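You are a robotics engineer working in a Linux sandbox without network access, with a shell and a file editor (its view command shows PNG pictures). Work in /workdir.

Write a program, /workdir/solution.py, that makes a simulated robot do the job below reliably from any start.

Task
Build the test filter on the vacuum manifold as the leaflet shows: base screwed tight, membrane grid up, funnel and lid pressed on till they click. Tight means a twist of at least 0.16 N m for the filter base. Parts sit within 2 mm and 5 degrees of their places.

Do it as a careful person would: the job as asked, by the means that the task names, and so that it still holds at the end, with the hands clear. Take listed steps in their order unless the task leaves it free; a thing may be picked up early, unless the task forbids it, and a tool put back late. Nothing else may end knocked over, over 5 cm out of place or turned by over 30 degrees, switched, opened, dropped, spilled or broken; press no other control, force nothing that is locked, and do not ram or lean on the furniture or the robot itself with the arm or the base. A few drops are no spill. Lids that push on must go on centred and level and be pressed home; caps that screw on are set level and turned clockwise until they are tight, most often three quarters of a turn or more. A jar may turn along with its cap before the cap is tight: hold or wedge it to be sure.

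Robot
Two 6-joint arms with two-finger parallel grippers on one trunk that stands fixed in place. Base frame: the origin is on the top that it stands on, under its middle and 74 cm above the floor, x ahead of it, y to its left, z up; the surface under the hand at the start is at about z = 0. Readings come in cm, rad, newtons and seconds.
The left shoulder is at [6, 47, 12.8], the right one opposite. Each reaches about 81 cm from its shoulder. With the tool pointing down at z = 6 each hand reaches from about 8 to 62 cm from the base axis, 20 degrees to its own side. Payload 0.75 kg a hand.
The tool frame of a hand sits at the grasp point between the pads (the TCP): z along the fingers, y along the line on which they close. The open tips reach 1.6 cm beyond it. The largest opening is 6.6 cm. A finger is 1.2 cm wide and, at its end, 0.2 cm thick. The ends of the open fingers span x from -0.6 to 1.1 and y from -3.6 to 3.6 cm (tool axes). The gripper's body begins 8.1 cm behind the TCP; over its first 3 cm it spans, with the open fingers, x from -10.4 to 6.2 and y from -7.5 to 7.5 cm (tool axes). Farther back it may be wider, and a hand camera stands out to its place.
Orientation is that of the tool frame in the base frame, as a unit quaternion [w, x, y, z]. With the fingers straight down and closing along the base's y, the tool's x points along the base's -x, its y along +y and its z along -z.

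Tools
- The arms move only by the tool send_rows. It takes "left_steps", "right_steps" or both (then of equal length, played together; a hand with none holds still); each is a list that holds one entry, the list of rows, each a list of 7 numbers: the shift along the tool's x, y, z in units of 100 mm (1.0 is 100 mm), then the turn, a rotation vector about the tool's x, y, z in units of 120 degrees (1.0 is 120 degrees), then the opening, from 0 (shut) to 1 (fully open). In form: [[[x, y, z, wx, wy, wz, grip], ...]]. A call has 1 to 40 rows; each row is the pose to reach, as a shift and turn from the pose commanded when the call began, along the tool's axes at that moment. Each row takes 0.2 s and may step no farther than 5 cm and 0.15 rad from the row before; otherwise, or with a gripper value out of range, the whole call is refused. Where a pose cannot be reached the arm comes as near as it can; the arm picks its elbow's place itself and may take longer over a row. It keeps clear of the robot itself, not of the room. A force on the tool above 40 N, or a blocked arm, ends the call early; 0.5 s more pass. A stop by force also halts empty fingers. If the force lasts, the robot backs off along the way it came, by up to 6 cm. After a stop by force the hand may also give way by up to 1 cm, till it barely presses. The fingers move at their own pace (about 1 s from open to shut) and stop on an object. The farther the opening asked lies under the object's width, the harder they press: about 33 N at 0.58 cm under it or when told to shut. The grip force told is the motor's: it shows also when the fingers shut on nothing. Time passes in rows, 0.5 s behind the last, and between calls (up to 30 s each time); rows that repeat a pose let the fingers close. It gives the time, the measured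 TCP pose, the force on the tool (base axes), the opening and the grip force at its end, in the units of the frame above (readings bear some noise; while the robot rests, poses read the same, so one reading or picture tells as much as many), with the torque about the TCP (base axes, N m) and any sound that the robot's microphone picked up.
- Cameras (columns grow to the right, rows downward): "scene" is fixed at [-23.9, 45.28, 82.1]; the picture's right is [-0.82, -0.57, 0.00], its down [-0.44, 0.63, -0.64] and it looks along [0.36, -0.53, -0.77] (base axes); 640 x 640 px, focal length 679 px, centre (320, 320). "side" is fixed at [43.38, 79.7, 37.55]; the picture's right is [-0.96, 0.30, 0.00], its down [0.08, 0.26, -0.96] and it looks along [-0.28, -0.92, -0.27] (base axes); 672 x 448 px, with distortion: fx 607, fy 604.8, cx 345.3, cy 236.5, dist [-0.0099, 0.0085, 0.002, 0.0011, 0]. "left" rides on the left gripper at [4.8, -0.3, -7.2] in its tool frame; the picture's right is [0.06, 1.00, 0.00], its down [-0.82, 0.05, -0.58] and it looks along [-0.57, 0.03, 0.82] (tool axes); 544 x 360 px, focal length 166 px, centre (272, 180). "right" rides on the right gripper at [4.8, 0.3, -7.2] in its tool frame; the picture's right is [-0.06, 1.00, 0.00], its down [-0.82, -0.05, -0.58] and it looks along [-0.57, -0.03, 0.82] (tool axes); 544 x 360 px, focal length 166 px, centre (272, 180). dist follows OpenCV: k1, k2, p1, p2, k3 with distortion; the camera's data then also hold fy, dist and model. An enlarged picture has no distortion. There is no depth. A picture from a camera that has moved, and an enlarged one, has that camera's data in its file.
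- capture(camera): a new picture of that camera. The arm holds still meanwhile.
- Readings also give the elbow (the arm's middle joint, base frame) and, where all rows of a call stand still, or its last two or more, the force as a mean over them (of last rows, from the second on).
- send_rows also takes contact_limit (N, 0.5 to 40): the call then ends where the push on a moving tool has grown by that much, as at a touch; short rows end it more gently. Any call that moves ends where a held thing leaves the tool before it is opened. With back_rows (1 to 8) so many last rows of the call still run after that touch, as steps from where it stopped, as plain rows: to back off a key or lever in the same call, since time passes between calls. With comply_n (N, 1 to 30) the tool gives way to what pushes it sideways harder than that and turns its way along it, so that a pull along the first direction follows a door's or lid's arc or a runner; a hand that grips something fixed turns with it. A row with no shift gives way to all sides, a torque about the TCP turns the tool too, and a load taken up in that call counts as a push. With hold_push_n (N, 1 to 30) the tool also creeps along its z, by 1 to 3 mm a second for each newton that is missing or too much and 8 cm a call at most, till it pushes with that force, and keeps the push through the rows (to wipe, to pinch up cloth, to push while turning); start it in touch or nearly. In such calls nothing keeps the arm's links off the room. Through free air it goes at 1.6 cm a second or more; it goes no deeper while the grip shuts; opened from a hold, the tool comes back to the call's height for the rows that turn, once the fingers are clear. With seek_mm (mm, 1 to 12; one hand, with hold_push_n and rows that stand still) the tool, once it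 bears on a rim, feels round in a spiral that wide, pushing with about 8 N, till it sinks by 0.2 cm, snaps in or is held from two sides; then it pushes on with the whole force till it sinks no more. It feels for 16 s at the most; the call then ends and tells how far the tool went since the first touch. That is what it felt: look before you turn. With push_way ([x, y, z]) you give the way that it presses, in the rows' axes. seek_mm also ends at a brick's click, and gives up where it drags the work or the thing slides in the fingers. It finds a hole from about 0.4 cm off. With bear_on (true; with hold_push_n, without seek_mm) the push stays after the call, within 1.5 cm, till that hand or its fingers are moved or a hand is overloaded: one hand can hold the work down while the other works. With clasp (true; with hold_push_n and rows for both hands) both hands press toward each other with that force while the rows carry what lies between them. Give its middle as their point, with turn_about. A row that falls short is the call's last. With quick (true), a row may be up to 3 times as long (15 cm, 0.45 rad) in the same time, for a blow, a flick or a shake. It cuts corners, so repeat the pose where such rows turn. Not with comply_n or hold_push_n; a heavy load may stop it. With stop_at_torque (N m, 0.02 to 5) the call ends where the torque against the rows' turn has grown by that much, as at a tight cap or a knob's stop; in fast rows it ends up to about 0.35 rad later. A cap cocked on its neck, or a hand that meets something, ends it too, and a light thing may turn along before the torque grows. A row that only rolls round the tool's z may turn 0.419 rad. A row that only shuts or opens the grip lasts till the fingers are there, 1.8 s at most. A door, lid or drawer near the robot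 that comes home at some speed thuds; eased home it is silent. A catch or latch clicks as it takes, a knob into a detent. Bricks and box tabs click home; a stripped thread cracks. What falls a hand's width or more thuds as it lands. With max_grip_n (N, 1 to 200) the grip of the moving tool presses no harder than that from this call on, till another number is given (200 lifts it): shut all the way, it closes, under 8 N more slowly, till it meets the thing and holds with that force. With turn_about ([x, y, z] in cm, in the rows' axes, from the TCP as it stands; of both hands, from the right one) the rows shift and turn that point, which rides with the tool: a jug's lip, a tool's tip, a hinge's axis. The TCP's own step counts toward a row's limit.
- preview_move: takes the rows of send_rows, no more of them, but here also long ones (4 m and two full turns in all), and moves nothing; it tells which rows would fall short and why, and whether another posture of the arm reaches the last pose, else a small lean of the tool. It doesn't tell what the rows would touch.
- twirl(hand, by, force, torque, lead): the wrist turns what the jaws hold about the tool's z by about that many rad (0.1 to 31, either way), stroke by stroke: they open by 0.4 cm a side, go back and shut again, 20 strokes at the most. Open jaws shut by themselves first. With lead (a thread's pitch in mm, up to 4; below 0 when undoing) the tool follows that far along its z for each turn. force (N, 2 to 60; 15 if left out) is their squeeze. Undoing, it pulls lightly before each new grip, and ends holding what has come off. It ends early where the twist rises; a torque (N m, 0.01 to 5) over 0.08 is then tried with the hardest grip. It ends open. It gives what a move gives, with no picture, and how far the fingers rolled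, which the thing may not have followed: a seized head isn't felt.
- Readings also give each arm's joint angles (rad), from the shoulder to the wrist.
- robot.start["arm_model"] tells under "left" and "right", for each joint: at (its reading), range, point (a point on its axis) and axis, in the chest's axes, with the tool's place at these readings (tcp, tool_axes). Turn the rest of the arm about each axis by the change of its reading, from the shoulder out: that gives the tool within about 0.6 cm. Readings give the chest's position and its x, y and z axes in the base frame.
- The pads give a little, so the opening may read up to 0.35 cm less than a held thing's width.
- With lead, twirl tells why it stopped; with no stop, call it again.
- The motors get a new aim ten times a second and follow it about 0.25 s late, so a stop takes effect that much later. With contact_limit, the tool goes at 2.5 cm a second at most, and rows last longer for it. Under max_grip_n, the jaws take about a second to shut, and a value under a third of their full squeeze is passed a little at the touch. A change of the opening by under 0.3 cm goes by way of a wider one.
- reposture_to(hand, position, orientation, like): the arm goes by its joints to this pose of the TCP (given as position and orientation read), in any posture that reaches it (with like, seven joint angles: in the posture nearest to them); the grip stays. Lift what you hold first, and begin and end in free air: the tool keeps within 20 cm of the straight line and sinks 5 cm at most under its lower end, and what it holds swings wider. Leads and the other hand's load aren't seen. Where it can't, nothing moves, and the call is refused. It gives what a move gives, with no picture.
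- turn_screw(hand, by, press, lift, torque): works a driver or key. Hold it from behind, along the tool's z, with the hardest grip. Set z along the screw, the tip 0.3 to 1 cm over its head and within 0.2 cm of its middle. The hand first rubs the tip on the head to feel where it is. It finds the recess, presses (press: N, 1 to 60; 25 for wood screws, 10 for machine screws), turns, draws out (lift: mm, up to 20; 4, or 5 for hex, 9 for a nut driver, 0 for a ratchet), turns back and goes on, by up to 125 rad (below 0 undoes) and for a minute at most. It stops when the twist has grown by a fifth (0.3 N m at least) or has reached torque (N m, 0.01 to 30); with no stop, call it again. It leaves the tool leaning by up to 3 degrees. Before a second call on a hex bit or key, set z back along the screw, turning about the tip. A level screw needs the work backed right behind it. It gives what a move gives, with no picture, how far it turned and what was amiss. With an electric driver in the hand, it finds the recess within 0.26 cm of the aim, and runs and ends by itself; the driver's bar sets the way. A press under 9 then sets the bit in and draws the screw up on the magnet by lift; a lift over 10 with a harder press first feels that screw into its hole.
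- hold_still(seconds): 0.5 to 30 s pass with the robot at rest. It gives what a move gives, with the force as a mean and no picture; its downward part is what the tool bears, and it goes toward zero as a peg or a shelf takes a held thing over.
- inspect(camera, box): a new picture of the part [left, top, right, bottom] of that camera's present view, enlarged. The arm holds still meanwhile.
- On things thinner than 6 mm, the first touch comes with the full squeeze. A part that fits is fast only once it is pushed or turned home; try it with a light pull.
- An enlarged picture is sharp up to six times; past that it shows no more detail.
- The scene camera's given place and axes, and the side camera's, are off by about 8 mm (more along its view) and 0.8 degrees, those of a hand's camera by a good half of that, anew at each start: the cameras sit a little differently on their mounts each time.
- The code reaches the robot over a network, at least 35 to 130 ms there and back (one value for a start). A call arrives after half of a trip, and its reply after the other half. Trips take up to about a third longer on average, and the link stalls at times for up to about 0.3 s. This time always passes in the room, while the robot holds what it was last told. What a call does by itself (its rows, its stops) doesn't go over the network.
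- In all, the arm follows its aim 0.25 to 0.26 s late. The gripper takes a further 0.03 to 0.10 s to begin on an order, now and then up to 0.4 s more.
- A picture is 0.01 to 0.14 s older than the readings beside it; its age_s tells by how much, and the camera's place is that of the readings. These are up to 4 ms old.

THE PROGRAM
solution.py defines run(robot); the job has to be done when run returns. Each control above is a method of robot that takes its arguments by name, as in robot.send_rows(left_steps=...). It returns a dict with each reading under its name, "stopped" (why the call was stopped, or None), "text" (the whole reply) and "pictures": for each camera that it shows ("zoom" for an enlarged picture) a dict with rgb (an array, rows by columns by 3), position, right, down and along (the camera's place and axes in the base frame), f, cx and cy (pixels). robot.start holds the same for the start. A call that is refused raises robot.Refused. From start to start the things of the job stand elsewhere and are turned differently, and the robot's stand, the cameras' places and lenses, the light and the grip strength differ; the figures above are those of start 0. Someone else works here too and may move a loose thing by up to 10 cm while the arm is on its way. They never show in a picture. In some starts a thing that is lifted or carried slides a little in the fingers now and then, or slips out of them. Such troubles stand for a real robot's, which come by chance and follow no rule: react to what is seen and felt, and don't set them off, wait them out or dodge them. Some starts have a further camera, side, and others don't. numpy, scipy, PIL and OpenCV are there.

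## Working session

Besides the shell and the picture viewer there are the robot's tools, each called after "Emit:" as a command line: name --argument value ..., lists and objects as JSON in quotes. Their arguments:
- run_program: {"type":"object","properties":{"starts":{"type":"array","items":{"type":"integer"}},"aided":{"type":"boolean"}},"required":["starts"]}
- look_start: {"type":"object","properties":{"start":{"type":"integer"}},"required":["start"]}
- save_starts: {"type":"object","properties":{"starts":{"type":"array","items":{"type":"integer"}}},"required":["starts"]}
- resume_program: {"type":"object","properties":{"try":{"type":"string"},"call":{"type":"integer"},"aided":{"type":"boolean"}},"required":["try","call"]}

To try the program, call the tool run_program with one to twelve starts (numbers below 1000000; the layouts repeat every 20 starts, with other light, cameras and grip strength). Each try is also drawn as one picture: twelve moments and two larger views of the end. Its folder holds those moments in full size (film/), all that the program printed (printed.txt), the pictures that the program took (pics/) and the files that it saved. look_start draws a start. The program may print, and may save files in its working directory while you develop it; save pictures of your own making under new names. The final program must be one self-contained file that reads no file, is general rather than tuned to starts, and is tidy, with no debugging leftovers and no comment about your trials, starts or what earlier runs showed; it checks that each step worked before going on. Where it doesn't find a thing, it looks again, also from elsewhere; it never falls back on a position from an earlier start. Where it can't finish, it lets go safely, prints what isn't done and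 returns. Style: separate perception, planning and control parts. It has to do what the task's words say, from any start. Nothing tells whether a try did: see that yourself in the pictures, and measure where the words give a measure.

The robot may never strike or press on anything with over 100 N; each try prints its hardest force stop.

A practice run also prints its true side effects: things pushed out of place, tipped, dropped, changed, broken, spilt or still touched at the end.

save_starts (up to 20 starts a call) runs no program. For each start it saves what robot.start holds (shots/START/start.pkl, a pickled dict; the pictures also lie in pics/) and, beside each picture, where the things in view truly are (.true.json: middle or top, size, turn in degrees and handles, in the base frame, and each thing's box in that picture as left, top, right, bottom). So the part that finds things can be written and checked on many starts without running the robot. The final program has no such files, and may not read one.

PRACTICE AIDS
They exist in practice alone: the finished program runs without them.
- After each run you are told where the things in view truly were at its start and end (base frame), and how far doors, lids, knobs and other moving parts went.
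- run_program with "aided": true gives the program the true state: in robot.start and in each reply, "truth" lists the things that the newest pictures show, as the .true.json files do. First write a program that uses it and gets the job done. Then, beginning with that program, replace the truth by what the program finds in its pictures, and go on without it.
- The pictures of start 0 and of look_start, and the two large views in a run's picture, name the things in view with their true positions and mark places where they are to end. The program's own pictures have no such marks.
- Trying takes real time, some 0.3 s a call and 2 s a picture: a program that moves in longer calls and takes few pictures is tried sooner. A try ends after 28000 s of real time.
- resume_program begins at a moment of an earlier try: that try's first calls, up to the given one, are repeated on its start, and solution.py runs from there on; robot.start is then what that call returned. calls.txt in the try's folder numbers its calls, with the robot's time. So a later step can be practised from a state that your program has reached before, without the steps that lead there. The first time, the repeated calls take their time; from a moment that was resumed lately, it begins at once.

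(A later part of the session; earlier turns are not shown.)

```bash
cd /workdir && cat src/d_fit.py src/e_plan.py
```

```text
# ======================================================================================
# Perception: fitting known shapes to a picture
# ======================================================================================


@dataclass
class Contour:
    """Points of an edge, in an order that has the inside on the left as the camera sees it."""
    points: np.ndarray
    tangents: np.ndarray
    channel: str
    inside: int
    outline: bool = True


@dataclass
class Fit:
    pose: np.ndarray
    support: float     # the share of the edge points in sight that the picture bears out
    count: int         # how many these are


def line(start, end, channel, count):
    start, end = np.array(start, float), np.array(end, float)
    direction = (end - start) / np.linalg.norm(end - start)
    return Contour(np.linspace(start, end, count), np.tile(direction, (count, 1)), channel, 1)


def rim_contours(rims, eye):
    """The stretches of these rims that the eye sees, and the flanks if the first rim is above the last."""
    heading, contours = np.arctan2(eye[1], eye[0]), []

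    def grazing(rim):
        return np.arccos(min(rim.radius / max(np.hypot(eye[0], eye[1]), 1e-3), 1.0))

    def points_of(rim, angles):
        return np.column_stack([rim.radius * np.cos(heading + angles), rim.radius * np.sin(heading + angles),
                                np.full(len(angles), rim.height)])

    for rim in rims:
        around = np.linspace(-np.pi, np.pi, int(24 + 24 * rim.radius), endpoint=False)
        near = abs(around) < grazing(rim)
        seen = {"near": near, "far": ~near, "under": np.full(len(near), eye[2] < -0.5 * np.hypot(*eye[:2]))}[rim.side]
        points = points_of(rim, around)
        for other in rims:
            if rim.outline and other.outline and other is not rim:
                crossing = eye + (points - eye) * (other.height - eye[2]) / (rim.height - eye[2])
                seen &= np.hypot(crossing[:, 0], crossing[:, 1]) > other.radius - 0.01
        if seen.any():
            tangents = np.cross(UP, points) / rim.radius
            contours.append(Contour(points[seen], tangents[seen], rim.channel, rim.inside, rim.outline))
    if rims[0].height - rims[-1].height > 0.5 and grazing(rims[0]) > 0.3:
        for side in (1, -1):
            ends = [points_of(rim, np.array([side * grazing(rim)]))[0] for rim in rims[1::-1]]
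            contours.append(line(*ends[::side], rims[0].channel, 2 + int(3 * (rims[0].height - rims[1].height))))
    return contours


def passes_by(eye, points, drum):
    """Whether the lines of sight to these points miss a cylinder."""
    radius, low, high, _ = drum
    rays = points - eye
    ends = np.sort((np.array([[low], [high]]) - eye[2]) / (rays[:, 2] + 1e-9), axis=0)
    nearest = np.clip(-(rays[:, :2] @ eye[:2]) / (rays[:, :2] ** 2).sum(1), *ends)
    return np.linalg.norm(eye[:2] + nearest[:, None] * rays[:, :2], axis=1) > radius + 0.02


def solid_contours(part, eye):
    """The outline of a part from any side, and those of its marks that face the eye."""
    contours = []
    for drum in part.drums:
        radius, low, high, channel = drum
        rims = [Rim(radius, z, "far" if way * (eye[2] - z) > 0 else "near", channel, 1 if eye[2] > z else -1)
                for z, way in ((high, 1), (low, -1))]
        for contour in rim_contours(rims, eye):
            free = np.all([passes_by(eye, contour.points, other) for other in part.drums if other is not drum], axis=0)
            if free.any():
                contours.append(Contour(contour.points[free], contour.tangents[free], channel, contour.inside))
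    marks = part.marks + tuple(rim for rim in part.rims if not rim.outline and eye[2] > np.hypot(*eye[:2]))
    return contours + [replace(contour, outline=mark in part.marks) for mark in marks
                       for contour in rim_contours([mark], eye)]


def plate_contours():
    (length, width, top), contours = PLATE, []
    for side in (1, -1):
        mirror = np.array([side, side, 1])
        for start, end, count in (((length - 0.4, width), (0.4 - length, width), 50),
                                  ((length, 0.4 - width), (length, -TAB[1] - 0.5), 14),
                                  ((length, TAB[1] + 0.5), (length, width - 0.4), 14)):
            contours.append(line(mirror * (*start, top), mirror * (*end, top), "grey", count))
    return contours


def stack_contours(built, eye):
    """The outline of the highest fixed part on the manifold, in the manifold's frame."""
    part = FUNNEL if FUNNEL in built else BASE
    return rim_contours([replace(rim, height=rim.height + part.seat) for rim in part.rims if rim.outline], eye)


def project_contour(view, contour, pose):
    """A contour's points, their pixels, and its directions along and inward in the picture."""
    points = apply(pose, contour.points)
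    pixels = view.project(points)
    along = view.project(points + 0.01 * contour.tangents @ pose[:3, :3].T) - pixels
    along /= np.maximum(np.linalg.norm(along, axis=1, keepdims=True), 1e-9)
    return points, pixels, along, along[:, ::-1] * (1, -1)


def find_edges(view, contour, pose, reach, hidden):
    """Looks across a contour for its edge. Gives points, normals, edge pixels, strengths, in sight."""
    points, pixels, along, normals = project_contour(view, contour, pose)
    steps = np.arange(-np.ceil(reach) - 4, np.ceil(reach) + 5)
    across = pixels[:, None] + steps[:, None] * normals[:, None]
    lanes = across + np.array([-2, 0, 2])[:, None, None, None] * along[:, None]
    profiles = [view.sample(channel, lanes).mean(0) for channel in view.channels[contour.channel]]
    slope = np.max(4.5 * contour.inside * gaussian_filter1d(profiles, 1.2, axis=2, order=1), axis=0)
    free = view.shows(across, 4) & (view.sample(hidden, across) < 0.5)
    crest = (slope >= np.roll(slope, 1, 1)) & (slope > np.roll(slope, -1, 1)) & (abs(steps) <= reach + 0.5)
    merit = np.minimum(slope, 0.9 + 0.1 * slope) * crest * free * np.exp(-0.5 * (steps / reach) ** 2)
    best, each = np.clip(merit.argmax(1), 1, len(steps) - 2), np.arange(len(points))
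    before, at, after = (slope[each, best + k] for k in (-1, 0, 1))
    found = steps[best] + np.clip(0.5 * (before - after) / np.minimum(before - 2 * at + after, -1e-6), -1, 1)
    strength = ramp(at, 0.15, 0.5) * (merit.max(1) > 0)
    return points, normals, pixels + found[:, None] * normals, strength, free[:, len(steps) // 2]


def slide_shape(view, contours, pose, search, slack, hidden):
    """Shifts a pose sideways, by up to search (px), to where its outline fits best."""
    steps = np.arange(-search, search + 1, slack / 2)
    shifts = np.stack(np.meshgrid(steps, steps), axis=-1).reshape(-1, 1, 2)
    score, middles = 0.0, []
    for contour in contours:
        points, pixels, _, normals = (x[::2] for x in project_contour(view, contour, pose))
        within, without = pixels + shifts + slack * normals, pixels + shifts - slack * normals
        step = np.max([contour.inside * (view.sample(channel, within) - view.sample(channel, without))
                       for channel in view.channels[contour.channel]], axis=0)
        blind = np.maximum(view.sample(hidden, within, 1.0), view.sample(hidden, without, 1.0))
        score = score + np.where(blind > 0.5, 0.3, np.clip(step, -0.3, 0.8)).sum(1)
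        middles.append(points)
    middle = np.vstack(middles).mean(0)
    moved = view.lift(view.project(middle) + shifts[np.argmax(score), 0], middle[2])
    return make_pose(moved - middle) @ pose


def fit_shape(view, shape, guess, shift, tilt, search, hidden=None):
    """Fits a shape's pose to the picture.

    shape(eye) gives the contours seen from an eye in the shape's frame. The pose may leave the
    guess by about shift and tilt. The outline is also sought as far as search to each side of
    the guess, and lower and higher.
    """
    hidden = np.zeros(view.rgb.shape[:2], np.float32) if hidden is None else hidden
    outline = [c for c in shape(apply(inverse(guess), view.camera[:3, 3])) if c.outline]
    depth = apply(inverse(view.camera) @ guess, np.vstack([c.points for c in outline]))[:, 2].mean()
    per_cm = view.focal / max(depth, 3.0)
    best = refine_shape(view, shape, guess, shift, tilt, per_cm, hidden)
    for rise in (0, -0.5, 0.5, -1.0, 1.0, -1.6, 1.6):
        if best.support < 0.9:
            start = make_pose(UP * rise) @ guess
            start = slide_shape(view, outline, start, search * per_cm, max(0.2 * per_cm, 2.0), hidden)
            fit = refine_shape(view, shape, start, shift, tilt, per_cm, hidden)
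            best = fit if fit.support > best.support + 0.03 else best
    return best


def refine_shape(view, shape, guess, shift, tilt, per_cm, hidden):
    """Draws the contours to the nearest edges, from a good guess."""
    pose = guess
    prior = np.diag(1 / np.r_[shift * np.ones(3), tilt * np.ones(3)] ** 2)
    for pixels in np.geomspace(max(0.3 * per_cm, 4.0), 2.5, 6):
        contours = [c for c in shape(apply(inverse(pose), view.camera[:3, 3])) if c.outline or pixels < 7]
        found = [find_edges(view, c, pose, pixels, hidden) for c in contours]
        points, normals, edges, strength, in_sight = (np.concatenate(x) for x in zip(*found))
        local = apply(inverse(pose), points)
        for scale in pixels * np.array([1.0, 0.6, 0.35, 0.25]):
            points = apply(pose, local)
            here = view.project(points)
            errors = ((edges - here) * normals).sum(1)
            slopes = np.column_stack([((view.project(points + 1e-3 * axis) - here) * normals).sum(1) * 1e3
                                      for axis in np.eye(3)])
            jacobian = np.hstack([slopes, np.cross(points - pose[:3, 3], slopes)])
            trust = strength / (1 + (errors / scale) ** 2) ** 2 / (3 * scale) ** 2
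            step = np.linalg.solve(jacobian.T @ (jacobian * trust[:, None]) + prior,
                                   jacobian.T @ (trust * errors) - prior @ offset(guess, pose))
            pose = make_pose(pose[:3, 3] + step[:3], turn(step[3:]) @ pose[:3, :3])
    good = in_sight & (strength > 0.2) & (abs(errors) < 1.5)
    return Fit(pose, good.sum() / max(in_sight.sum(), 1), int(good.sum()))


def fit_any_way_up(view, part, spot, hidden):
    """Fits a part that stands or lies at about that spot, whichever way bears out the most edges."""
    per_cm, fits = view.focal / apply(inverse(view.camera), spot)[2], []
    for tilt in (0,) + part.lies:
        for yaw in np.radians(np.arange(0, 360 if tilt % 180 else 1, 15)):
            guess = upright(spot, yaw) @ lying(part, np.radians(tilt))
            outline = [c for c in solid_contours(part, apply(inverse(guess), view.camera[:3, 3])) if c.outline]
            for search in (3.5, 0.5):
                slack = max(0.1 * (search + 1) * per_cm, 2.0)
                guess = slide_shape(view, outline, guess, search * per_cm, slack, hidden)
            fits.append(refine_shape(view, lambda eye: solid_contours(part, eye), guess, 0.7, 0.1, per_cm, hidden))
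    return max(fits, key=lambda fit: fit.support * fit.count)


def finger_contours(opening):
    """The outline of the fingertips, in the tool frame."""
    contours = []
    for side in (1, -1):
        corners = (FINGERTIP + (0, opening / 2, 0)) * (1, side, 1)
        for first, count in ((0, 16), (2, 12), (3, 20)):
            start, end = corners[first:first + 2][::side]
            contours.append(line(0.92 * start + 0.08 * end, 0.08 * start + 0.92 * end, "dark", count))
    return contours


def finger_bodies(opening):
    return [(FINGER + (0, opening / 2, 0)) * (1, side, 1) for side in (1, -1)]


def round_body(circles):
    around = np.linspace(0, 2 * np.pi, 24, endpoint=False)
    return np.array([(r * np.cos(a), r * np.sin(a), z) for r, z in circles for a in around])


def part_body(part, margin=0.0):
    circles = [(part.radius, z) for z in part.band] + [(rim.radius, rim.height) for rim in part.rims]
    return round_body([(r + margin, z) for r, z in circles + [(0.6 * part.radius, 0.0)]])


def lying(part, tilt):
    """The pose of a part that rests on the bench with its middle over the origin, tipped toward x."""
    pose = make_pose(rotation=turn((0, tilt, 0))) @ make_pose(-UP * part.height / 2)
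    return make_pose(-UP * apply(pose, part_body(part))[:, 2].min()) @ pose


def manifold_bodies(built):
    """The pipe with its hose barb, and the nipple or the parts built on it."""
    pipe = [(x, 1.7 * np.cos(a), 4 + 1.7 * np.sin(a)) for x in (-7, 7) for a in np.arange(8) * np.pi / 4]
    top = stack_top(built)
    stack = round_body([(1.5, 5), (1.5, 7.8)] + ([(3.0, 10), (3.0, top)] if built else [(1.0, top)]))
    return [np.array(pipe + [(-10, 0, 4), (10, 0, 4)]), stack]


def cover(view, bodies, margin=5):
    """The pixels that these convex bodies hide."""
    mask = np.zeros(view.rgb.shape[:2], np.uint8)
    for body in bodies:
        cv2.fillConvexPoly(mask, cv2.convexHull(np.clip(view.project(body), -2e4, 2e4).astype(np.int32)), 1)
    return cv2.dilate(mask, np.ones((2 * margin + 1,) * 2, np.uint8)).astype(np.float32)



# ======================================================================================
# Planning: clear grasps and routes
# ======================================================================================

FEET = {"left": np.array([6.0, 47.0, 0.0]), "right": np.array([6.0, -47.0, 0.0])}    # of the arms
SHOULDER = 12.8                         # its height
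REACH = 59.0                            # from the shoulder to the wrist, with a little to spare
WRIST = 20.0                            # how far it is behind the TCP
MAX_LEAN = 1.0                          # of the tool near the bench
BANK = 0.26                             # how far the tool may be turned about the axis of a part that lies
RIGHTING = -50                          # the slant, in degrees, of a hold that can stand a lying part up
SLANTS = ((0, 10, -10, 20, -20, -32), (RIGHTING, 90, -90, -140))    # of holds: gentle, and for fallen parts


@dataclass
class Block:
    """An obstacle on the bench: an upright box with rounded corners, or with no sides a cylinder."""
    pose: np.ndarray
    radius: float
    top: float
    half: tuple = (0.0, 0.0)

    def distance(self, points):
        flat = apply(inverse(self.pose), points)[..., :2]
        side = np.linalg.norm(np.maximum(abs(flat) - self.half, 0), axis=-1) - self.radius
        above = points[..., 2] - self.top
        return np.hypot(np.maximum(side, 0), np.maximum(above, 0)) + np.minimum(np.maximum(side, above), 0)


def robot_blocks():
    pole = [Block(upright((x, 0, 0)), radius, top)
            for x, radius, top in ((0, 4.6, 4.5), (0, 3.3, 9), (-2, 2, 16), (-5, 2, 26), (-8, 2, 60))]
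    return pole + [Block(upright(foot), 9.0, 2.0) for foot in FEET.values()]


def manifold_blocks(pose, built):
    return [Block(pose, 0, PLATE[2], PLATE[:2]), Block(pose, 1.7, 5.8, (8.5, 0)),
            Block(pose, 3.0 if built else 1.5, stack_top(built))]


def part_block(part, pose):
    body = apply(pose, part_body(part))
    middle = body.mean(0) * (1, 1, 0)
    return Block(upright(middle), np.hypot(*(body - middle)[:, :2].T).max(), body[:, 2].max())


def easel_blocks(pose):
    """The leaning leaflet as a flight of steps, and the wall behind it."""
    depth, width, top = EASEL
    steps = [Block(pose @ upright((depth * rise, 0, 0)), 0, top * (rise + 1 / 16), (depth * (1 - rise), width))
             for rise in np.arange(8) / 8]
    return steps + [Block(pose @ upright((depth + 15, 0, 0)), 0, 100, (10, 60))]


def gripper_points(opening):
    """Points on the outside of the gripper, in the tool frame."""
    fingers = [(0.2 + x * (0.6 + 0.2 * back), side * (opening / 2 + 0.2 + 0.3 * back), TIP - back)
               for back in (0, 2, 4, 6, 8) for x in (-1, 1) for side in (-1, 1)]
    rail = [(x, y, z) for x in (-3, 0, 3) for y in np.linspace(-7.5, 7.5, 7) for z in (-8.1, -12)]
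    mounts = ((4, -6.5), (6.2, -6.5), (6.2, -11), (-6, -9), (-10.4, -10), (-14, -12), (-14, -17))
    return np.array(fingers + rail + [(x, y, z) for x, z in mounts for y in (-2.5, 0, 2.5)])


def distances(blocks, points):
    return np.min([block.distance(points) for block in blocks], axis=0)


def clearances(blocks, poses, points):
    """For each pose of the tool, how near these points of it come to any block."""
    return distances(blocks, np.array([apply(pose, points) for pose in poses])).min(-1)


def raised(pose, height):
    return make_pose(UP * height) @ pose


def over(goal, pose, gap):
    """The tool's pose at a gap above a goal, for a tool that comes straight down from this pose.

    The arm misreads its tilt, so what stands upright seems to lean: the tool keeps to the place
    where the goal's axis passes its present height.
    """
    height = pose[2, 3] - goal[2, 3]
    return make_pose(UP * gap + height * (goal[:3, 2] / goal[2, 2] - UP) * (lean(goal) < 0.12)) @ goal


def blend(start, end, share):
    step = share * offset(start, end)
    return make_pose(start[:3, 3] + step[:3], turn(step[3:]) @ start[:3, :3])


def fill_in(poses, stride, swing=0.12):
    """The poses along straight legs through these, at most a stride and a swing apart."""
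    path = []
    for start, end in zip(poses, poses[1:]):
        leg = offset(start, end)
        count = int(max(np.linalg.norm(leg[:3]) / stride, np.linalg.norm(leg[3:]) / swing)) + 1
        path += [blend(start, end, (k + 1) / count) for k in range(count)]
    return path


def bearing(hand, position):
    """The heading from the arm's foot to a place."""
    return np.arctan2(*(position - FEET[hand])[1::-1])


def headroom(hand, pose):
    """How much higher the arm can hold the tool than in this pose."""
    wrist = apply(pose, -UP * WRIST) - FEET[hand]
    return np.sqrt(max(REACH ** 2 - wrist[0] ** 2 - wrist[1] ** 2, 0)) + SHOULDER - wrist[2]


def spare_reach(hand, part, places):
    """How much farther from the arm a part could lie, and the fingers still get over it."""
    farthest = np.sqrt(REACH ** 2 - (part.height + 3 + WRIST - SHOULDER) ** 2)
    return farthest - np.linalg.norm((places - FEET[hand])[..., :2], axis=-1)


def wrist_roll(hand, pose):
    return (yaw_of(pose) - bearing(hand, pose[:3, 3]) + np.pi) % (2 * np.pi) - np.pi


def halfway(hand, start, goal, place):
    """The tool over a place, with its wrist rolled half of the way: the short way round may be barred."""
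    return pointing_down(place, bearing(hand, place) + (wrist_roll(hand, start) + wrist_roll(hand, goal)) / 2)


def plain_hold(part, slant=0.0):
    """A hold is the tool's pose in the frame of the part. This one leans about the line of closing."""
    beyond = min(part.height - part.grip[1], 2 * TIP) / 2       # from the middle of the contact to the fingertips
    balance = max(part.grip[1] - 2, 0) * (1 - np.cos(slant))    # a tall part that lies is held nearer to its middle
    contact = pointing_down(UP * (part.grip[1] + beyond + 0.4 * abs(np.sin(slant)) - balance), 0)
    forward = beyond * (1 - abs(slant) / np.pi) - TIP
    return contact @ make_pose(rotation=turn((0, slant, 0))) @ make_pose(UP * forward)


def squared(hold):
    """The same hold on a round part, closing along the part's y axis."""
    return upright((0, 0, 0), -yaw_of(hold)) @ hold


def tool_pose(pose, yaw, hold, bank=0.0):
    """The tool's pose that has this hold on a round part at that pose, as near to a heading and a bank as can be."""
    ahead = np.cross(turn(UP * yaw) @ (0, np.cos(bank), np.sin(bank)), pose[:3, 2])
    ahead /= np.linalg.norm(ahead)
    return make_pose(pose[:3, 3], np.column_stack([ahead, np.cross(pose[:3, 2], ahead), pose[:3, 2]])) @ squared(hold)


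def reach_down(part, pose, tool):
    """How far the fingertips are below the top of a part."""
    return apply(pose, part_body(part))[:, 2].max() - apply(tool, UP * TIP)[2]


def stance_room(pose, blocks):
    """How much room the open gripper has on its way down to a pose."""
    return clearances(blocks, [raised(pose, height) for height in (0, 4, 8)], gripper_points(OPENING)).min()


def stance_choices(hand, pose, holds, blocks, tried=(), best_roll=0.0):
    """Stances (heading, hold, bank) on a part at that pose, the best first: clear of all else, upright, untried."""
    ahead, body, choices = bearing(hand, pose[:3, 3]), gripper_points(OPENING)[20:], []
    banks = (0, BANK, -BANK) if abs(pose[2, 2]) < 0.3 else (0,)
    for roll in np.radians(np.arange(-165, 166, 15)):
        if abs(turn(UP * (ahead + roll))[:, 1] @ pose[:3, 2]) > 0.14:
            continue
        for hold, bank in product(holds, banks):
            tool = tool_pose(pose, ahead + roll, hold, bank)
            room = stance_room(tool, blocks)
            if room > 0.3 and lean(tool) < MAX_LEAN and apply(tool, body)[:, 2].min() > 1.2:
                alike = sum(np.linalg.norm(offset(tool, other) * (0.1, 0.1, 0.1, 1, 1, 1)) < 0.4 for other in tried)
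                cost = 3 / min(room, 5.0) + 12 * max(lean(hold), lean(tool)) + 0.5 * abs(abs(roll) - best_roll)
                choices.append((cost + 2 * alike + 8 * abs(bank), ahead + roll, hold, bank))
    return [choice[1:] for choice in sorted(choices, key=lambda choice: choice[0])]


def can_stand_up(hand, part, pose, blocks):
    """Whether the arm gets such a hold on a lying part that it can then stand it up."""
    stances = stance_choices(hand, pose, [plain_hold(part, np.radians(RIGHTING))], blocks)
    return any(headroom(hand, tool_pose(pose, *stance)) > 3 for stance in stances)


def put_down_choices(hand, spot, part, hold, blocks):
    """Stances that put a carried part on a spot: upright if the tool can lean so far, else on its side.

    It is then laid across the arm, where the wrist can lean toward either end of it.
    """
    if lean(hold) < MAX_LEAN:
        return stance_choices(hand, spot, [hold], blocks)
    laying = min((lying(part, way * np.radians(88)) @ squared(hold) for way in (1, -1)), key=lean)
    stances = stance_choices(hand, spot, [laying], blocks, best_roll=1.4)
    return sorted(stances, key=lambda s: not can_stand_up(hand, part, tool_pose(spot, *s) @ inverse(hold), blocks))


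def route_choices(hand, start, goal, blocks, points, lowest):
    """Clear routes, the best first: up, across by way of a corner, and down."""
    def at_height(pose, height):
        return raised(pose, max(min(height - pose[2, 3], headroom(hand, pose)), 0))

    middle = (start[:3, 3] + goal[:3, 3]) / 2
    corners = [middle] + [np.array([x, y, 0]) for x in (13, 20, 27) for y in (start[1, 3], middle[1], goal[1, 3])]
    needed, routes = min(1.5, clearances(blocks, [start, goal], points).min() - 0.3), []
    for height in np.unique(np.maximum([middle[2], 12, 16, 20, 24, 28], max(min(start[2, 3], goal[2, 3]), lowest))):
        for corner in corners:
            between = at_height(halfway(hand, start, goal, corner * (1, 1, 0)), height)
            route = [start, at_height(start, height), between, at_height(goal, height), goal]
            room = clearances(blocks, fill_in(route, 2.0, 0.25), points)
            if room.min() > needed and between[2, 3] >= min(start[2, 3], goal[2, 3]) - 0.1:
                length = np.linalg.norm(np.diff([pose[:3, 3] for pose in route], axis=0), axis=1).sum()
                routes.append((length + 2 * np.maximum(4 - room, 0).sum(), route[1:]))
    return [route for _, route in sorted(routes, key=lambda entry: entry[0])]


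def free_spots(part, hands, blocks):
    """Places on the bench with room around them that all these hands reach, the best first."""
    spots = grid((8, -30), (32, 30), 1.0).reshape(-1, 3)
    spare = np.min([spare_reach(hand, part, spots) for hand in hands], axis=0)
    low, high = (distances(blocks, spots + UP * height) for height in (0, part.grip[1] + 9))
    merit = np.min([low - part.radius, high - 5, spare], axis=0)
    order = np.argsort(0.02 * np.linalg.norm(spots - (18, 0, 0), axis=1) - np.minimum(merit, 10))
    return [spots[i] for i in order if low[i] > part.radius + 1.5 and spare[i] > 0.5]


class Bench:
    """What is known of the things on the bench."""

    def __init__(self):
        self.site = None                    # where the manifold stands
        self.manifold = None                # its pose, as the building arm reads it
        self.built = []                     # the parts that are in place on it
        self.easel = []
        self.loose = list(PARTS)            # the parts that lie on the bench
        self.poses = {}                     # how they were last seen
        self.misses = []                    # spots where a close look has not found the part that is sought
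        self.stops = []                     # spots where it has been put down before
        self.tried = []                     # poses of the tool in which it has not been got hold of

    def blocks(self, without=None):
        stacked = [part for part in PARTS if part not in self.loose and part is not without]
        stack = [] if self.site is None else manifold_blocks(self.site, stacked)
        parts = [part_block(part, pose) for part, pose in self.poses.items() if part is not without]
        return robot_blocks() + stack + self.easel + parts

    def seat(self, part):
        return self.manifold @ make_pose(UP * part.seat)

    def open_spots(self, eye, sight):
        """A grid over the bench, and where on it a loose part may lie within sight of an eye."""
        spots = grid((-8, -50), (50, 50), 0.35)
        blocks = robot_blocks() + [Block(upright(spot), 2.0, 1.0) for spot in self.misses]
        return spots, ((distances(blocks, spots) > 0) & (distances(self.easel, spots + UP * 3) > -1.5)
                       & (np.linalg.norm((spots - eye)[..., :2], axis=-1) < sight * eye[2]))

    def strike_out(self, part):
        self.misses.append(self.poses.pop(part)[:3, 3] * (1, 1, 0))
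```

```bash
cd /workdir && cat src/f_arm.py
```

```text
# ======================================================================================
# Control: the cameras and the arms
# ======================================================================================


class Trouble(Exception):
    """A step has not worked."""


class Link:
    """Passes calls on to the robot, and counts the snap fits that are heard to be fast."""

    def __init__(self, robot):
        self.robot, self.start = robot, robot.start
        self.clicks = self.snaps = 0

    def call(self, name, **arguments):
        try:
            reply = getattr(self.robot, name)(**arguments)
        except self.robot.Refused as refusal:
            raise Trouble(f"the robot has refused a call ({refusal})") from refusal
        for sound in re.findall("snap|click|pop", " ".join(re.findall("heard:.*", reply["text"]))):
            self.clicks += sound != "pop"
            self.snaps = max(self.snaps - 1, 0) if sound == "pop" else self.snaps + 1
        return reply


class Eye:
    """A camera, and the pose of what carries it."""
    sight = 2.0             # how far aside its measures can be trusted, in heights of the camera

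    def __init__(self, link, name, pose=np.eye(4)):
        picture = link.start["pictures"][name]
        self.link, self.name, self.pose = link, name, pose
        self.mount = inverse(pose) @ camera_pose(picture)       # where the robot says it sits on its carrier
        self.camera = self.mount                                # where it has been measured to sit
        self.bench = bench_colour(picture["rgb"])
        self.first = View(picture, self.bench)

    def look(self, points=None):
        """A view in the base frame, enlarged about the points if any are given."""
        if points is None:
            picture = self.link.call("capture", camera=self.name)["pictures"][self.name]
        else:
            pixels = self.first.project(apply(self.first.camera @ inverse(self.pose @ self.camera), points))
            box = zoom_box(pixels, self.first.size)
            picture = self.link.call("inspect", camera=self.name, box=box)["pictures"]["zoom"]
        self.pose = camera_pose(picture) @ inverse(self.mount)
        return View(picture, self.bench, self.pose @ self.camera)

    def fingers(self):
        return []

    def measure_part(self, part, guess, shift, tilt, search):
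        view = self.look(apply(guess, part_body(part, 0.5 + 0.7 * search)))
        seen_through = part is FUNNEL and reach_down(part, guess, self.pose) > 0
        hidden = cover(view, [] if seen_through else self.fingers())
        fallen = part.drums and tilt_of(guess) > 0.5
        fit = fit_shape(view, lambda eye: solid_contours(part, eye) if fallen else rim_contours(part.rims, eye),
                        guess, shift, tilt, search, hidden)
        if part is DISC:        # its empty recess in the base has the same outline
            fit.support *= 1 - view.share("orange", apply(fit.pose, round_body([(1.2, DISC.height)]))).mean()
        return fit

    def track(self, part, pose):
        """The pose of a part that has just been seen at about that one."""
        fit = self.measure_part(part, pose, 0.5, 0.03, 0.6)
        if fit.support < 0.45:
            raise Trouble("it is not seen clearly")
        return fit.pose

    def identify(self, part, spot, any_way_up=False):
        """The part's pose, if a close look shows it at that spot."""
        fit = self.measure_part(part, upright(spot), (1.5, 1.5, 0.3), 0.05, 1.0)
        if any_way_up and part.lies and fit.support < 0.8:
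            view = self.look(spot + part_body(part, 3.5))
            other = fit_any_way_up(view, part, spot, cover(view, self.fingers()))
            fit = other if tilt_of(other.pose) > 0.5 and other.support > 0.6 else fit
        if fit.support < 0.5 or fit.count < 30:
            return None
        if part is DISC and self.identify(RING, spot) is not None:      # the membrane has the same outline
            return None
        return fit.pose


class Arm(Eye):
    """An arm with the camera on its gripper. All poses are as this arm reads them."""
    sight = 1.2

    def __init__(self, link, hand):
        self.hand, self.opening = hand, 1.0
        self.note(link.start)
        super().__init__(link, hand, self.pose)
        self.home = pointing_down(FEET[hand] * (0, 0.9, 0) + (21, 0, 30), 0)

    def note(self, reply):
        w, *xyz = reply[f"{self.hand}_orientation"]
        self.pose = make_pose(reply[f"{self.hand}_position"], Rotation.from_quat([*xyz, w]).as_matrix())
        self.width, self.elbow = reply[f"{self.hand}_width"], np.array(reply[f"{self.hand}_elbow"])
        self.force = np.array(reply[f"{self.hand}_ft_force"])
        return reply

    # ---- moving -----------------------------------------------------------------------

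    def steps(self, path, origin):
        rows, last = [], np.zeros(3)
        for leg in (inverse(origin) @ pose for pose in path):
            vector = turn_vector(leg[:3, :3])
            if np.linalg.norm(vector - last) > np.pi:       # more than half a turn from the origin
                vector *= 1 - 2 * np.pi / np.linalg.norm(vector)
            rows.append([*leg[:3, 3] / 10, *vector / (2 * np.pi / 3), self.opening])
            last = vector
        return {f"{self.hand}_steps": [np.array(rows).tolist()]}

    def send(self, path, origin, **options):
        return self.note(self.link.call("send_rows", **self.steps(path, origin), **options))

    def preview(self, route):
        """What the robot has against a route; nothing if it is in reach."""
        path = fill_in([self.pose] + route, 8.0, 0.5)
        text = self.link.call("preview_move", **self.steps(path, self.pose))["text"]
        return text if "fall short" in text else ""

    def follow(self, route, stride=3.0, **options):
        """Moves along straight legs through these poses."""
        path = [self.pose] + fill_in([self.pose] + route, stride)
        for first in range(0, len(path) - 1, 40):
            reply = self.send(path[first + 1:first + 41], path[first], **options)
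            if reply["stopped"]:
                raise Trouble(reply["stopped"])

    def settle(self, goal, across, along, stride=0.5, slack=3.5):
        """Creeps to a pose, against the joints' friction, till the readings agree with it.

        It rises or sinks in short strides, and sinks only while it is in line with the goal. It
        gives up where it bears or pulls on something, or trails the way down by more than the slack.
        """
        start, asked = self.pose[2, 3], 0.0
        for _ in range(14 + int(abs(goal[2, 3] - start) / stride)):
            error = offset(self.pose, goal)
            if aside(self.pose, goal) < across and abs(error[2]) < along and np.linalg.norm(error[3:]) < 0.02:
                return
            step = error * (0.8, 0.8, 0.8, 0.4, 0.4, 0.7)
            in_line = aside(self.pose, goal) < across + 0.12
            step[2] = np.clip(step[2], -stride * in_line, stride * (1.0 if in_line else 0.5))
            asked += step[2]
            if self.pose[2, 3] - start - asked > slack or -np.sign(asked) * self.force[2] > 18:
                return
            self.follow([make_pose(self.pose[:3, 3] + step[:3], turn(step[3:]) @ self.pose[:3, :3])], 1.0)

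    def guide(self, aim, gaps, across):
        """Comes down to each of these heights over a goal that aim() measures anew; gives the goal."""
        goal = aim()
        for gap in gaps:
            for _ in range(3):
                self.settle(over(goal, self.pose, gap), across + 0.03 * gap, 0.12 + 0.1 * gap)
                if self.pose[2, 3] - goal[2, 3] > gap + 1.0:
                    raise Trouble("something is in the way")
                goal = aim()
                if aside(self.pose, over(goal, self.pose, gap)) < 2 * across + 0.03 * gap:
                    break
        return goal

    def grip(self, width):
        self.opening = float(np.clip(width / OPENING, 0, 1))
        self.send([self.pose] * 3, self.pose)

    def push(self, force, **options):
        """Bears straight down with that force."""
        self.send([self.pose] * 7, self.pose, hold_push_n=force, push_way=(-self.pose[2, :3]).tolist(), **options)

    def ease_off(self):
        """Takes the push off what the tool bears on."""
        for _ in range(3):
            if self.force[2] > 7:
                self.follow([raised(self.pose, 0.3)])

    def swing(self, angle):
        """Swings the tool down about a point of the upper arm.

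        That loads shoulder and elbow as a force from straight below does, and leaves the wrist
        slack, so that what the fingers press on is not shoved sideways.
        """
        pivot = make_pose(0.6 * (FEET[self.hand] + UP * SHOULDER) + 0.4 * self.elbow)
        axis = turn(UP * bearing(self.hand, self.pose[:3, 3]))[:, 1]
        angles = np.linspace(0, angle, int(abs(angle) / 0.02) + 2)[1:]
        self.send([pivot @ make_pose(rotation=turn(axis * a)) @ inverse(pivot) @ self.pose for a in angles], self.pose)

    def roll(self, angle, pace, **options):
        """Turns clockwise about the tool's own axis, by that pace a row; tells whether it has been stopped."""
        angles = np.linspace(0, angle, int(abs(angle) / pace) + 2)[1:]
        path = [self.pose @ make_pose(rotation=turn((0, 0, angle))) for angle in angles]
        return bool(self.send(path, self.pose, **options)["stopped"])

    # ---- looking ----------------------------------------------------------------------

    def fingers(self):
        return [apply(self.pose, body) for body in finger_bodies(self.width)]

    def calibrate(self):
        """Measures where the camera sits from how it sees the open fingertips."""
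        self.bench = bench_colour(self.look().rgb)
        view = self.look(apply(self.pose, [(x, y, z) for x in (-1, 2) for y in (-5, 5) for z in (-1, 2.5)]))
        fit = fit_shape(view, lambda eye: finger_contours(self.width), self.pose, 0.8, 0.008, 1.5)
        if fit.support > 0.8:
            self.camera = inverse(fit.pose) @ view.camera
        return fit.support > 0.8

    def measure_manifold(self, guess, built, tilt, search, load=None):
        """Fits the manifold's plate; then tilts that pose till the parts built on it fit as well."""
        view = self.look(apply(guess, rectangle(*PLATE[:2] + 1 + 0.6 * search, PLATE[2], 2)))
        carried = [apply(load.pose, part_body(load.part))] if load else []
        hidden = cover(view, self.fingers() + carried + [apply(guess, body) for body in manifold_bodies(built)])
        fit = fit_shape(view, lambda eye: plate_contours(), guess, (2, 2, 0.5), tilt, search, hidden)
        if built:
            hidden = cover(view, self.fingers() + ([] if load and load.part is FUNNEL else carried))
            stack = refine_shape(view, lambda eye: stack_contours(built, eye), fit.pose, 0.01, 0.02,
                                 view.focal / 14, hidden)
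            fit.pose = stack.pose if stack.count > 12 else fit.pose
        return fit
```

```bash
cd /workdir && wc src/g_job.py && sed -n 1,330p src/g_job.py
```

```text
  488  2251 21538 src/g_job.py
# ======================================================================================
# Control: the job
# ======================================================================================

LOOKOUTS = (((22, 32), 45), ((24, 20), -140), ((20, 12), 100), ((26, 26), -40))    # place and roll (degrees)
TIGHT = 0.22                # N m
SWING = 1.35                # of the wrist to either side, when it turns the base
PUSHES = (4, 7, 10, 13, 16, 20, 25)
PUSHED_IN = (BASE, FUNNEL)  # the other parts sink into their seats by themselves
ATTEMPTS = 9


@dataclass
class Load:
    arm: Arm
    part: Part
    hold: np.ndarray
    resting: bool = True        # it would stay where it is if the fingers opened

    @property
    def pose(self):
        return self.arm.pose @ inverse(self.hold)


class Job:
    def __init__(self, robot):
        self.link = Link(robot)
        self.arms = {hand: Arm(self.link, hand) for hand in FEET}
        self.scene = Eye(self.link, "scene")
        self.builder = None                 # the arm nearer to the manifold
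        self.bench = Bench()
        self.load = None

    # ---- finding things ---------------------------------------------------------------

    def prepare(self):
        """Measures the hand cameras, and finds the manifold, the easel and the parts."""
        for arm in self.arms.values():
            arm.follow([make_pose((-4, 0, 4)) @ arm.pose])
            for share in (0.7, 0.55, 0.85, 1.0):
                arm.follow([pointing_down(arm.home[:3, 3] * (1, share, 1), 0)])
                if arm.calibrate():
                    break
            else:
                raise Trouble(f"the {arm.hand} camera does not show the fingertips")
            arm.follow([arm.home])
        bench, view = self.bench, self.scene.look()
        rough, easel = search_manifold(view), search_easel([self.scene.first, view])
        bench.easel = easel_blocks(easel)
        self.find_manifold(rough)
        # The hand measures better than the far camera, whose error is taken to be the same all over the bench.
        shift = make_pose((bench.site[:3, 3] - rough[:3, 3]) * (aside(bench.site, rough) < 12))
        self.scene.camera, bench.easel = shift @ self.scene.mount, easel_blocks(shift @ easel)
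        self.survey(self.builder)
        for part in PARTS:
            if part not in bench.poses:
                self.locate(part)

    def find_manifold(self, site):
        """Measures the manifold from right above it, with the arm that is to build on it."""
        for _ in range(4):
            self.builder = arm = self.arms["left" if site[1, 3] > 0 else "right"]
            self.clear_away(arm)
            self.travel(arm, pointing_down(site[:3, 3] + (1, 0, 21), 0))
            fit = arm.measure_manifold(search_manifold(arm.look()), [], 0.1, 2.0)
            expected, site = site, levelled(fit.pose, arm.pose[2, 3])
            if fit.support > 0.7 and aside(site, expected) < 3:
                self.bench.site, self.bench.manifold = site, fit.pose
                return
        raise Trouble("the manifold was not found")

    def survey(self, eye, sought=None):
        """Notes the loose parts that a camera shows; tells whether the one sought is among them."""
        bench, view, seen = self.bench, eye.look(), []
        spots, free = bench.open_spots(view.camera[:3, 3], eye.sight)
        for part in bench.loose:
            floor, count = (0.05, 6) if part is sought else (0.2, 1)
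            for spot in search_part(view, part, spots, free, floor)[:count]:
                pose = eye.identify(part, spot, part is sought)
                if pose is not None:
                    bench.poses[part] = pose
                    seen.append(part)
                    break
        return sought in seen

    def locate(self, part):
        """Looks for a loose part from above; if its place is still not known, with each hand."""
        bench = self.bench
        self.survey(self.scene, part)
        if part not in bench.poses:
            self.clear_away()
            self.survey(self.scene, part)
        for (x, y), roll in LOOKOUTS:
            for hand, side in (("left", 1), ("right", -1)):
                if part not in bench.poses:
                    arm, place = self.arms[hand], np.array([x, side * y, 22.0])
                    self.clear_away(arm)
                    self.travel(arm, pointing_down(place, bearing(hand, place) - side * np.radians(roll)))
                    self.survey(arm, part)
        return part in bench.poses

    def measure_seat(self, part, search=0.6):
        """Measures the seat anew. A plate that is half hidden by the load tells little of its tilt."""
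        tilt = 0.01 * search if self.load else 0.04
        fit = self.builder.measure_manifold(self.bench.manifold, self.bench.built, tilt, search, self.load)
        if fit.support < 0.6:
            raise Trouble("the manifold is not seen clearly")
        self.bench.manifold = fit.pose
        return self.bench.seat(part)

    def measure_hold(self):
        """Measures how the carried part lies in the fingers now."""
        load = self.load
        fit = load.arm.measure_part(load.part, load.pose, 0.3, 0.03, 0.6)
        if fit.support < 0.4 or load.arm.width < load.part.grip[0] - 0.8:
            raise Trouble("it is not in the fingers as it was")
        load.hold = inverse(fit.pose) @ load.arm.pose
        return load.hold

    def find_on_stack(self, part):
        """The part's pose, if it lies on or about its seat."""
        arm = self.builder
        lookout = tool_pose(self.bench.seat(part), 0, raised(plain_hold(part), part.height - part.grip[1] + 2))
        if aside(arm.pose, lookout) > 1.5:
            self.clear_away(arm)
            self.travel(arm, lookout)
        elif abs(yaw_of(arm.pose)) > 0.1:
            arm.follow([halfway(arm.hand, arm.pose, lookout, lookout[:3, 3]), lookout])
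        seat = self.measure_seat(part, 1.2)
        for search in (1.2, 3.0):
            fit = arm.measure_part(part, seat, 0.7, 0.1, search)
            if fit.support > 0.5:
                return fit.pose
        return None

    # ---- moving about -----------------------------------------------------------------

    def find_route(self, arm, goal, onward=(), tries=8):
        points, lowest = gripper_points(arm.width), FUNNEL.height + TIP + 2
        blocks = self.bench.blocks(self.load and self.load.part)
        if self.load and self.load.arm is arm:
            points = np.vstack([points, apply(inverse(self.load.hold), part_body(self.load.part)[::3])])
            if all(part in self.bench.poses for part in self.bench.loose):
                lowest = points[:, 2].max() + 3
        for route in route_choices(arm.hand, arm.pose, goal, blocks, points, lowest)[:tries]:
            objection = arm.preview(route + list(onward))
            if not objection:
                return route
            if onward and "no clear posture" in objection:
                break
        return None

    def travel(self, arm, goal):
        route = self.find_route(arm, goal, tries=20)
        if route is None:
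            raise Trouble(f"the {arm.hand} arm has no clear route")
        arm.follow(route, 2.0 if self.load else 3.5)

    def clear_away(self, keep=None):
        for arm in self.arms.values():
            if arm is not keep and np.linalg.norm(offset(arm.pose, arm.home)[:3]) > 4:
                self.travel(arm, arm.home)

    def go_over(self, arm, part, pose, stances):
        """Brings the tool over a pose of a part, ready for the first of these stances that it can take; gives that."""
        self.clear_away(arm)
        for stance in stances:
            down = tool_pose(pose, *stance)
            clear = 1 if self.load else reach_down(part, pose, down) + 1
            height = min(clear + (2 if self.load else 5), headroom(arm.hand, down) + 1)
            route = height > clear and self.find_route(arm, raised(down, height), [down, raised(down, -1.5)])
            if route:
                arm.follow(route, 2.0 if self.load else 3.5)
                return stance
        return None

    # ---- picking up and putting down --------------------------------------------------

    def grasp(self, arm, part, pose, *stance):
        """Comes down round a part that is in view, and grips it."""
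        def aim():
            nonlocal pose
            pose = arm.track(part, pose)
            return tool_pose(pose, *stance)

        goal = tool_pose(pose, *stance)
        clear = reach_down(part, pose, goal)
        if arm.pose[2, 3] - goal[2, 3] > clear + 3:
            arm.follow([over(goal, arm.pose, clear + 2)], 0.7)
        arm.guide(aim, (clear + 0.7, clear - 1.3, 0.0) if clear > 2 else (clear + 0.7, 0.0), 0.08)
        arm.grip(0)
        if abs(arm.width - part.grip[0] + 0.15) > 0.4:
            raise Trouble("the fingers have missed it")
        self.load = Load(arm, part, inverse(pose) @ arm.pose)

    def approach(self, part):
        """Brings an arm over a loose part, the building arm if it can; gives the arm and its stance."""
        bench, arms = self.bench, sorted(self.arms.values(), key=lambda arm: arm is not self.builder)
        for slants, arm in product(SLANTS, arms):
            holds = [plain_hold(part, np.radians(slant)) for slant in slants]
            for _ in range(4):
                before = bench.poses[part]
                if spare_reach(arm.hand, part, before[:3, 3]) < 0:
                    break
                arm.grip(part.grip[0] + 2.4)
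                stances = stance_choices(arm.hand, before, holds, bench.blocks(part), bench.tried)
                stance = self.go_over(arm, part, before, stances)
                if stance is None:
                    break
                if not self.survey(arm, part):
                    bench.strike_out(part)
                    raise Trouble("it is not where it was seen")
                down = tool_pose(bench.poses[part], *stance)
                if (aside(before, bench.poses[part]) < 2.5 and stance_room(down, bench.blocks(part)) > 0.3
                        and not arm.preview([down, raised(down, -1.5)])):
                    return arm, stance
        bench.strike_out(part)
        raise Trouble("neither arm gets at it")

    def pick_up(self, part):
        bench = self.bench
        if not self.locate(part):
            bench.misses = []
            bench.loose.remove(part)
            raise Trouble("it was not found on the bench")
        arm, stance = self.approach(part)
        bench.tried.append(tool_pose(bench.poses[part], *stance))
        self.grasp(arm, part, bench.poses[part], *stance)
        bench.loose.remove(part)
        del bench.poses[part]
        bench.misses, bench.tried = [], []
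        self.lift(2)
        self.measure_hold()

    def lift(self, height):
        self.load.resting = False
        self.load.arm.settle(raised(self.load.arm.pose, height), 0.3, 0.5, 0.8)

    def release(self):
        """Opens the fingers and draws them straight up, clear of the part."""
        load, arm, self.load = self.load, self.load.arm, None
        clear = arm.pose[2, 3] + reach_down(load.part, load.pose, arm.pose) + 1.5
        arm.grip(load.part.grip[0] + 2.4)       # a hand that has been pressing sinks as it opens
        arm.settle(raised(arm.pose, clear - arm.pose[2, 3]), 0.2, 0.6)

    def put_down(self):
        """Stands the carried part on a free spot that the building arm reaches."""
        arm, part, bench = self.load.arm, self.load.part, self.bench
        spots = free_spots(part, {arm.hand, self.builder.hand}, bench.blocks(part))
        spots.sort(key=lambda spot: sum(np.linalg.norm(spot - stop) < 2.5 for stop in bench.stops))
        for spot in spots[:40:4]:
            stances = put_down_choices(arm.hand, upright(spot), part, self.load.hold, bench.blocks(part))
            stance = self.go_over(arm, part, upright(spot), stances)
            if stance:
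                break
        else:
            raise Trouble("there is no room to put it down")
        down = tool_pose(upright(spot), *stance)
        bench.stops.append(spot)
        arm.settle(raised(down, 1.2), 0.3, 0.3, 0.8)
        arm.settle(raised(down, -1.5), 0.3, 0.1, 0.3, 1.1)
        if arm.pose[2, 3] - down[2, 3] > 1.5:
            self.lift(2)
            raise Trouble("something is in the way")
        arm.ease_off()
        bench.loose.append(part)
        bench.poses[part] = self.load.pose
        self.release()

    def let_go(self):
        if self.load and self.load.resting:
            self.release()
        elif self.load:
            self.put_down()

    # ---- building ---------------------------------------------------------------------

    def take(self, part):
        """Gets a good hold on the part with the building arm, wherever it is."""
        for _ in range(4):
            if not self.load and part not in self.bench.loose:
                pose = self.find_on_stack(part)
                if pose is not None:
                    return self.grasp(self.builder, part, pose, 0, plain_hold(part))
                self.bench.loose.append(part)
            if not self.load:
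                self.pick_up(part)
            if self.load.arm is self.builder and lean(self.load.hold) < 0.07:
                return
            self.let_go()
        raise Trouble("the building arm gets no level hold on it")

    def misfit(self):
        """The carried part's pose, as seen from its seat."""
        self.measure_hold()
        return inverse(self.measure_seat(self.load.part)) @ self.load.pose

    def has_entered(self):
        misfit = self.misfit()
        return np.hypot(*misfit[:2, 3]) < 0.7 and misfit[2, 3] < self.load.part.entry - 0.55

    def set_on(self):
        """Lowers the carried part, centred and level, into its seat."""
        load, arm, part = self.load, self.load.arm, self.load.part

        def aim():
            # Low over the base, the disc's mirroring side cannot be told from the recess.
            if part is not DISC or load.pose[2, 3] > self.bench.seat(part)[2, 3] + 1.0:
                self.measure_hold()
            return tool_pose(self.measure_seat(part) @ make_pose(UP * part.entry), 0, load.hold)

        if aside(load.pose, self.bench.seat(part)) > 1.5:
            self.lift(0)
            self.clear_away(arm)
            self.travel(arm, tool_pose(self.bench.seat(part) @ make_pose(UP * (part.entry + 3)), 0, load.hold))
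            self.measure_seat(part, 2.0)
        elif part in PUSHED_IN and self.has_entered():
            return
        else:
            self.lift(1.5)
        goal = arm.guide(aim, (1.0, 0.25), 0.05)
        arm.settle(raised(goal, -part.lead), 0.13 if part in PUSHED_IN else 0.08, 0.12, 0.2, 0.9)
        if part in PUSHED_IN:
            arm.push(3)
            if not self.has_entered():
                arm.push(4, seek_mm=3)
                if not self.has_entered():
                    raise Trouble("it has not entered its seat")
        elif aside(arm.pose, aim()) > 0.25:
            raise Trouble("it has strayed from its seat")
```

```bash
cd /workdir && sed -n '331,$p' src/g_job.py
```

```text
        load.resting = True

    def regrip(self, yaw):
        """Takes a new grip on the base at this heading. The open fingers pass round it with little to spare."""
        load, arm = self.load, self.builder
        arm.grip(OPENING)
        for _ in range(5):
            pose = make_pose(arm.track(BASE, load.pose)[:3, 3], self.bench.manifold[:3, :3])
            arm.settle(tool_pose(pose, yaw_of(arm.pose), plain_hold(BASE)), 0.12, 0.3)
            load.hold = inverse(pose) @ arm.pose
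            if abs(yaw_of(arm.pose) - yaw) < 0.25:
                break
            arm.roll(yaw_of(arm.pose) - yaw, 0.2, stop_at_torque=TIGHT)
        arm.grip(0)
        if arm.width < BASE.grip[0] - 0.8:
            raise Trouble("it is not in the fingers as it was")

    def stroke(self, way):
        """Turns the base clockwise (1) or back (-1) with a new grip; tells how far it has gone."""
        arm = self.builder
        self.regrip(way * SWING)
        start = yaw_of(arm.pose)
        arm.roll(2 * way * SWING, 0.07, stop_at_torque=TIGHT if way > 0 else 3 * TIGHT)
        return abs(yaw_of(arm.pose) - start)

    def screw_tight(self):
        """Screws the base down till a new stroke is stopped at once; takes it off again if it has jammed."""
        self.builder.roll(SWING, 0.07, stop_at_torque=TIGHT)
        for strokes in range(1, 17):
            if self.stroke(1) < 0.4:
                break
        else:
            self.regrip(0)
            raise Trouble("it does not get tight")
        self.regrip(0)
        if self.misfit()[2, 3] > 0.35:
            for _ in range(strokes):
                self.stroke(-1)
            self.regrip(0)
            self.lift(1.5)
            raise Trouble("it has jammed on its thread")

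    def press_funnel(self, snaps):
        """Presses the gripped funnel harder and harder, till so many snap fits are fast."""
        for force in PUSHES:
            if self.link.snaps < snaps:
                self.builder.push(force)
        # A click that comes while a picture is taken is not heard.
        if self.link.snaps < snaps and self.misfit()[2, 3] < 0.11:
            self.link.snaps = snaps

    def press_lid(self):
        """Presses on the lid's knob with the shut fingers, till it clicks."""
        arm, pose, clicks = self.builder, self.check_place(LID, 0.45), self.link.clicks
        arm.grip(0)
        arm.settle(tool_pose(pose, 0, pointing_down((0.1, 0, LID.height + TIP + 0.8), 0)), 0.1, 0.25)
        swung = 0.0
        while self.link.clicks == clicks and arm.force[2] < 25 and swung < 0.2:
            arm.swing(0.014)
            swung += 0.014
        arm.swing(-swung - 0.08)
        arm.grip(OPENING)

    def refasten_funnel(self):
        """Grips the funnel under the lid and presses it home again."""
        arm, pose = self.builder, self.check_place(LID, 0.45)
        yaw, snaps = bearing(arm.hand, pose[:3, 3]), self.link.snaps
        arm.grip(OPENING)
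        arm.follow([pointing_down(arm.pose[:3, 3], yaw)])
        self.grasp(arm, CAPPED, arm.measure_part(LID, pose, 0.7, 0.1, 1.2).pose, yaw, plain_hold(CAPPED))
        self.press_funnel(snaps + 1)
        self.release()

    def close_lid(self, lid):
        """Presses the lid on. That may tear the funnel loose, which is heard as a pop."""
        self.let_go()
        for press, snaps in ((self.refasten_funnel, 1), (self.press_lid, 2), (self.refasten_funnel, 2)):
            if self.link.snaps < snaps:
                press()
        self.check_place(lid)
        if self.link.snaps < 2:
            raise Trouble("it has not clicked")

    def check_place(self, part, proud=0.2):
        """Looks that the part sits centred and level, and at most so far proud of its seat; gives its pose."""
        pose = self.find_on_stack(part)
        if pose is None:
            raise Trouble("it is not on its seat")
        misfit = inverse(self.bench.seat(part)) @ pose
        if np.hypot(*misfit[:2, 3]) > 0.22 or not -0.3 < misfit[2, 3] < proud or tilt_of(misfit) > 0.085:
            raise Trouble("it does not sit right")
        return pose

    def install(self, part):
        self.take(part)
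        self.set_on()
        if part is BASE:
            self.screw_tight()
        elif part is FUNNEL:
            self.press_funnel(1)
        self.release()
        self.check_place(part, 0.45 if part is LID else 0.2)
        if part is FUNNEL and self.link.snaps < 1:
            raise Trouble("it has not clicked")

    def recover(self, part):
        """After a step has failed: notes a lost part, and draws empty fingers back from the bench."""
        if self.load:
            arm = self.load.arm
            arm.grip(0)
            if arm.width > part.grip[0] - 0.8:
                return
            self.load = None
            if aside(arm.pose, self.bench.manifold) > 6:
                self.bench.loose.append(part)
        for arm in self.arms.values():
            if arm.opening < 0.5 or arm.pose[2, 3] < 12:
                arm.grip(OPENING)
                arm.settle(raised(arm.pose, 3), 0.3, 0.6)
                arm.follow([raised(arm.pose, 3)])
                self.survey(arm, part)

    def persist(self, step, part):
        """Tries a step till it has worked; every third time it begins with empty hands."""
        for attempt in range(ATTEMPTS):
            try:
                if attempt % 3 == 0:
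                    self.let_go()
                return step(part)
            except Trouble as trouble:
                print(f"{part.name}: {trouble}")
                self.recover(part)
        raise Trouble(f"the {part.name} could not be fitted")

    def build(self):
        self.prepare()
        for part in PARTS:
            self.persist(self.install, part)
            if part is LID:
                self.persist(self.close_lid, part)
            self.bench.built.append(part)
            self.bench.stops = []

    def finish(self):
        """Lets go of what is carried, and parks both arms."""
        self.let_go()
        self.clear_away()


def run(robot):
    job = Job(robot)
    for stage in (job.build, job.finish):
        try:
            stage()
        except Trouble as trouble:
            print(f"Stopped: {trouble}.")
    missing = [part.name for part in PARTS if part not in job.bench.built]
    print(f"Not done: {', '.join(missing)}." if missing else "The filter is built.")
```

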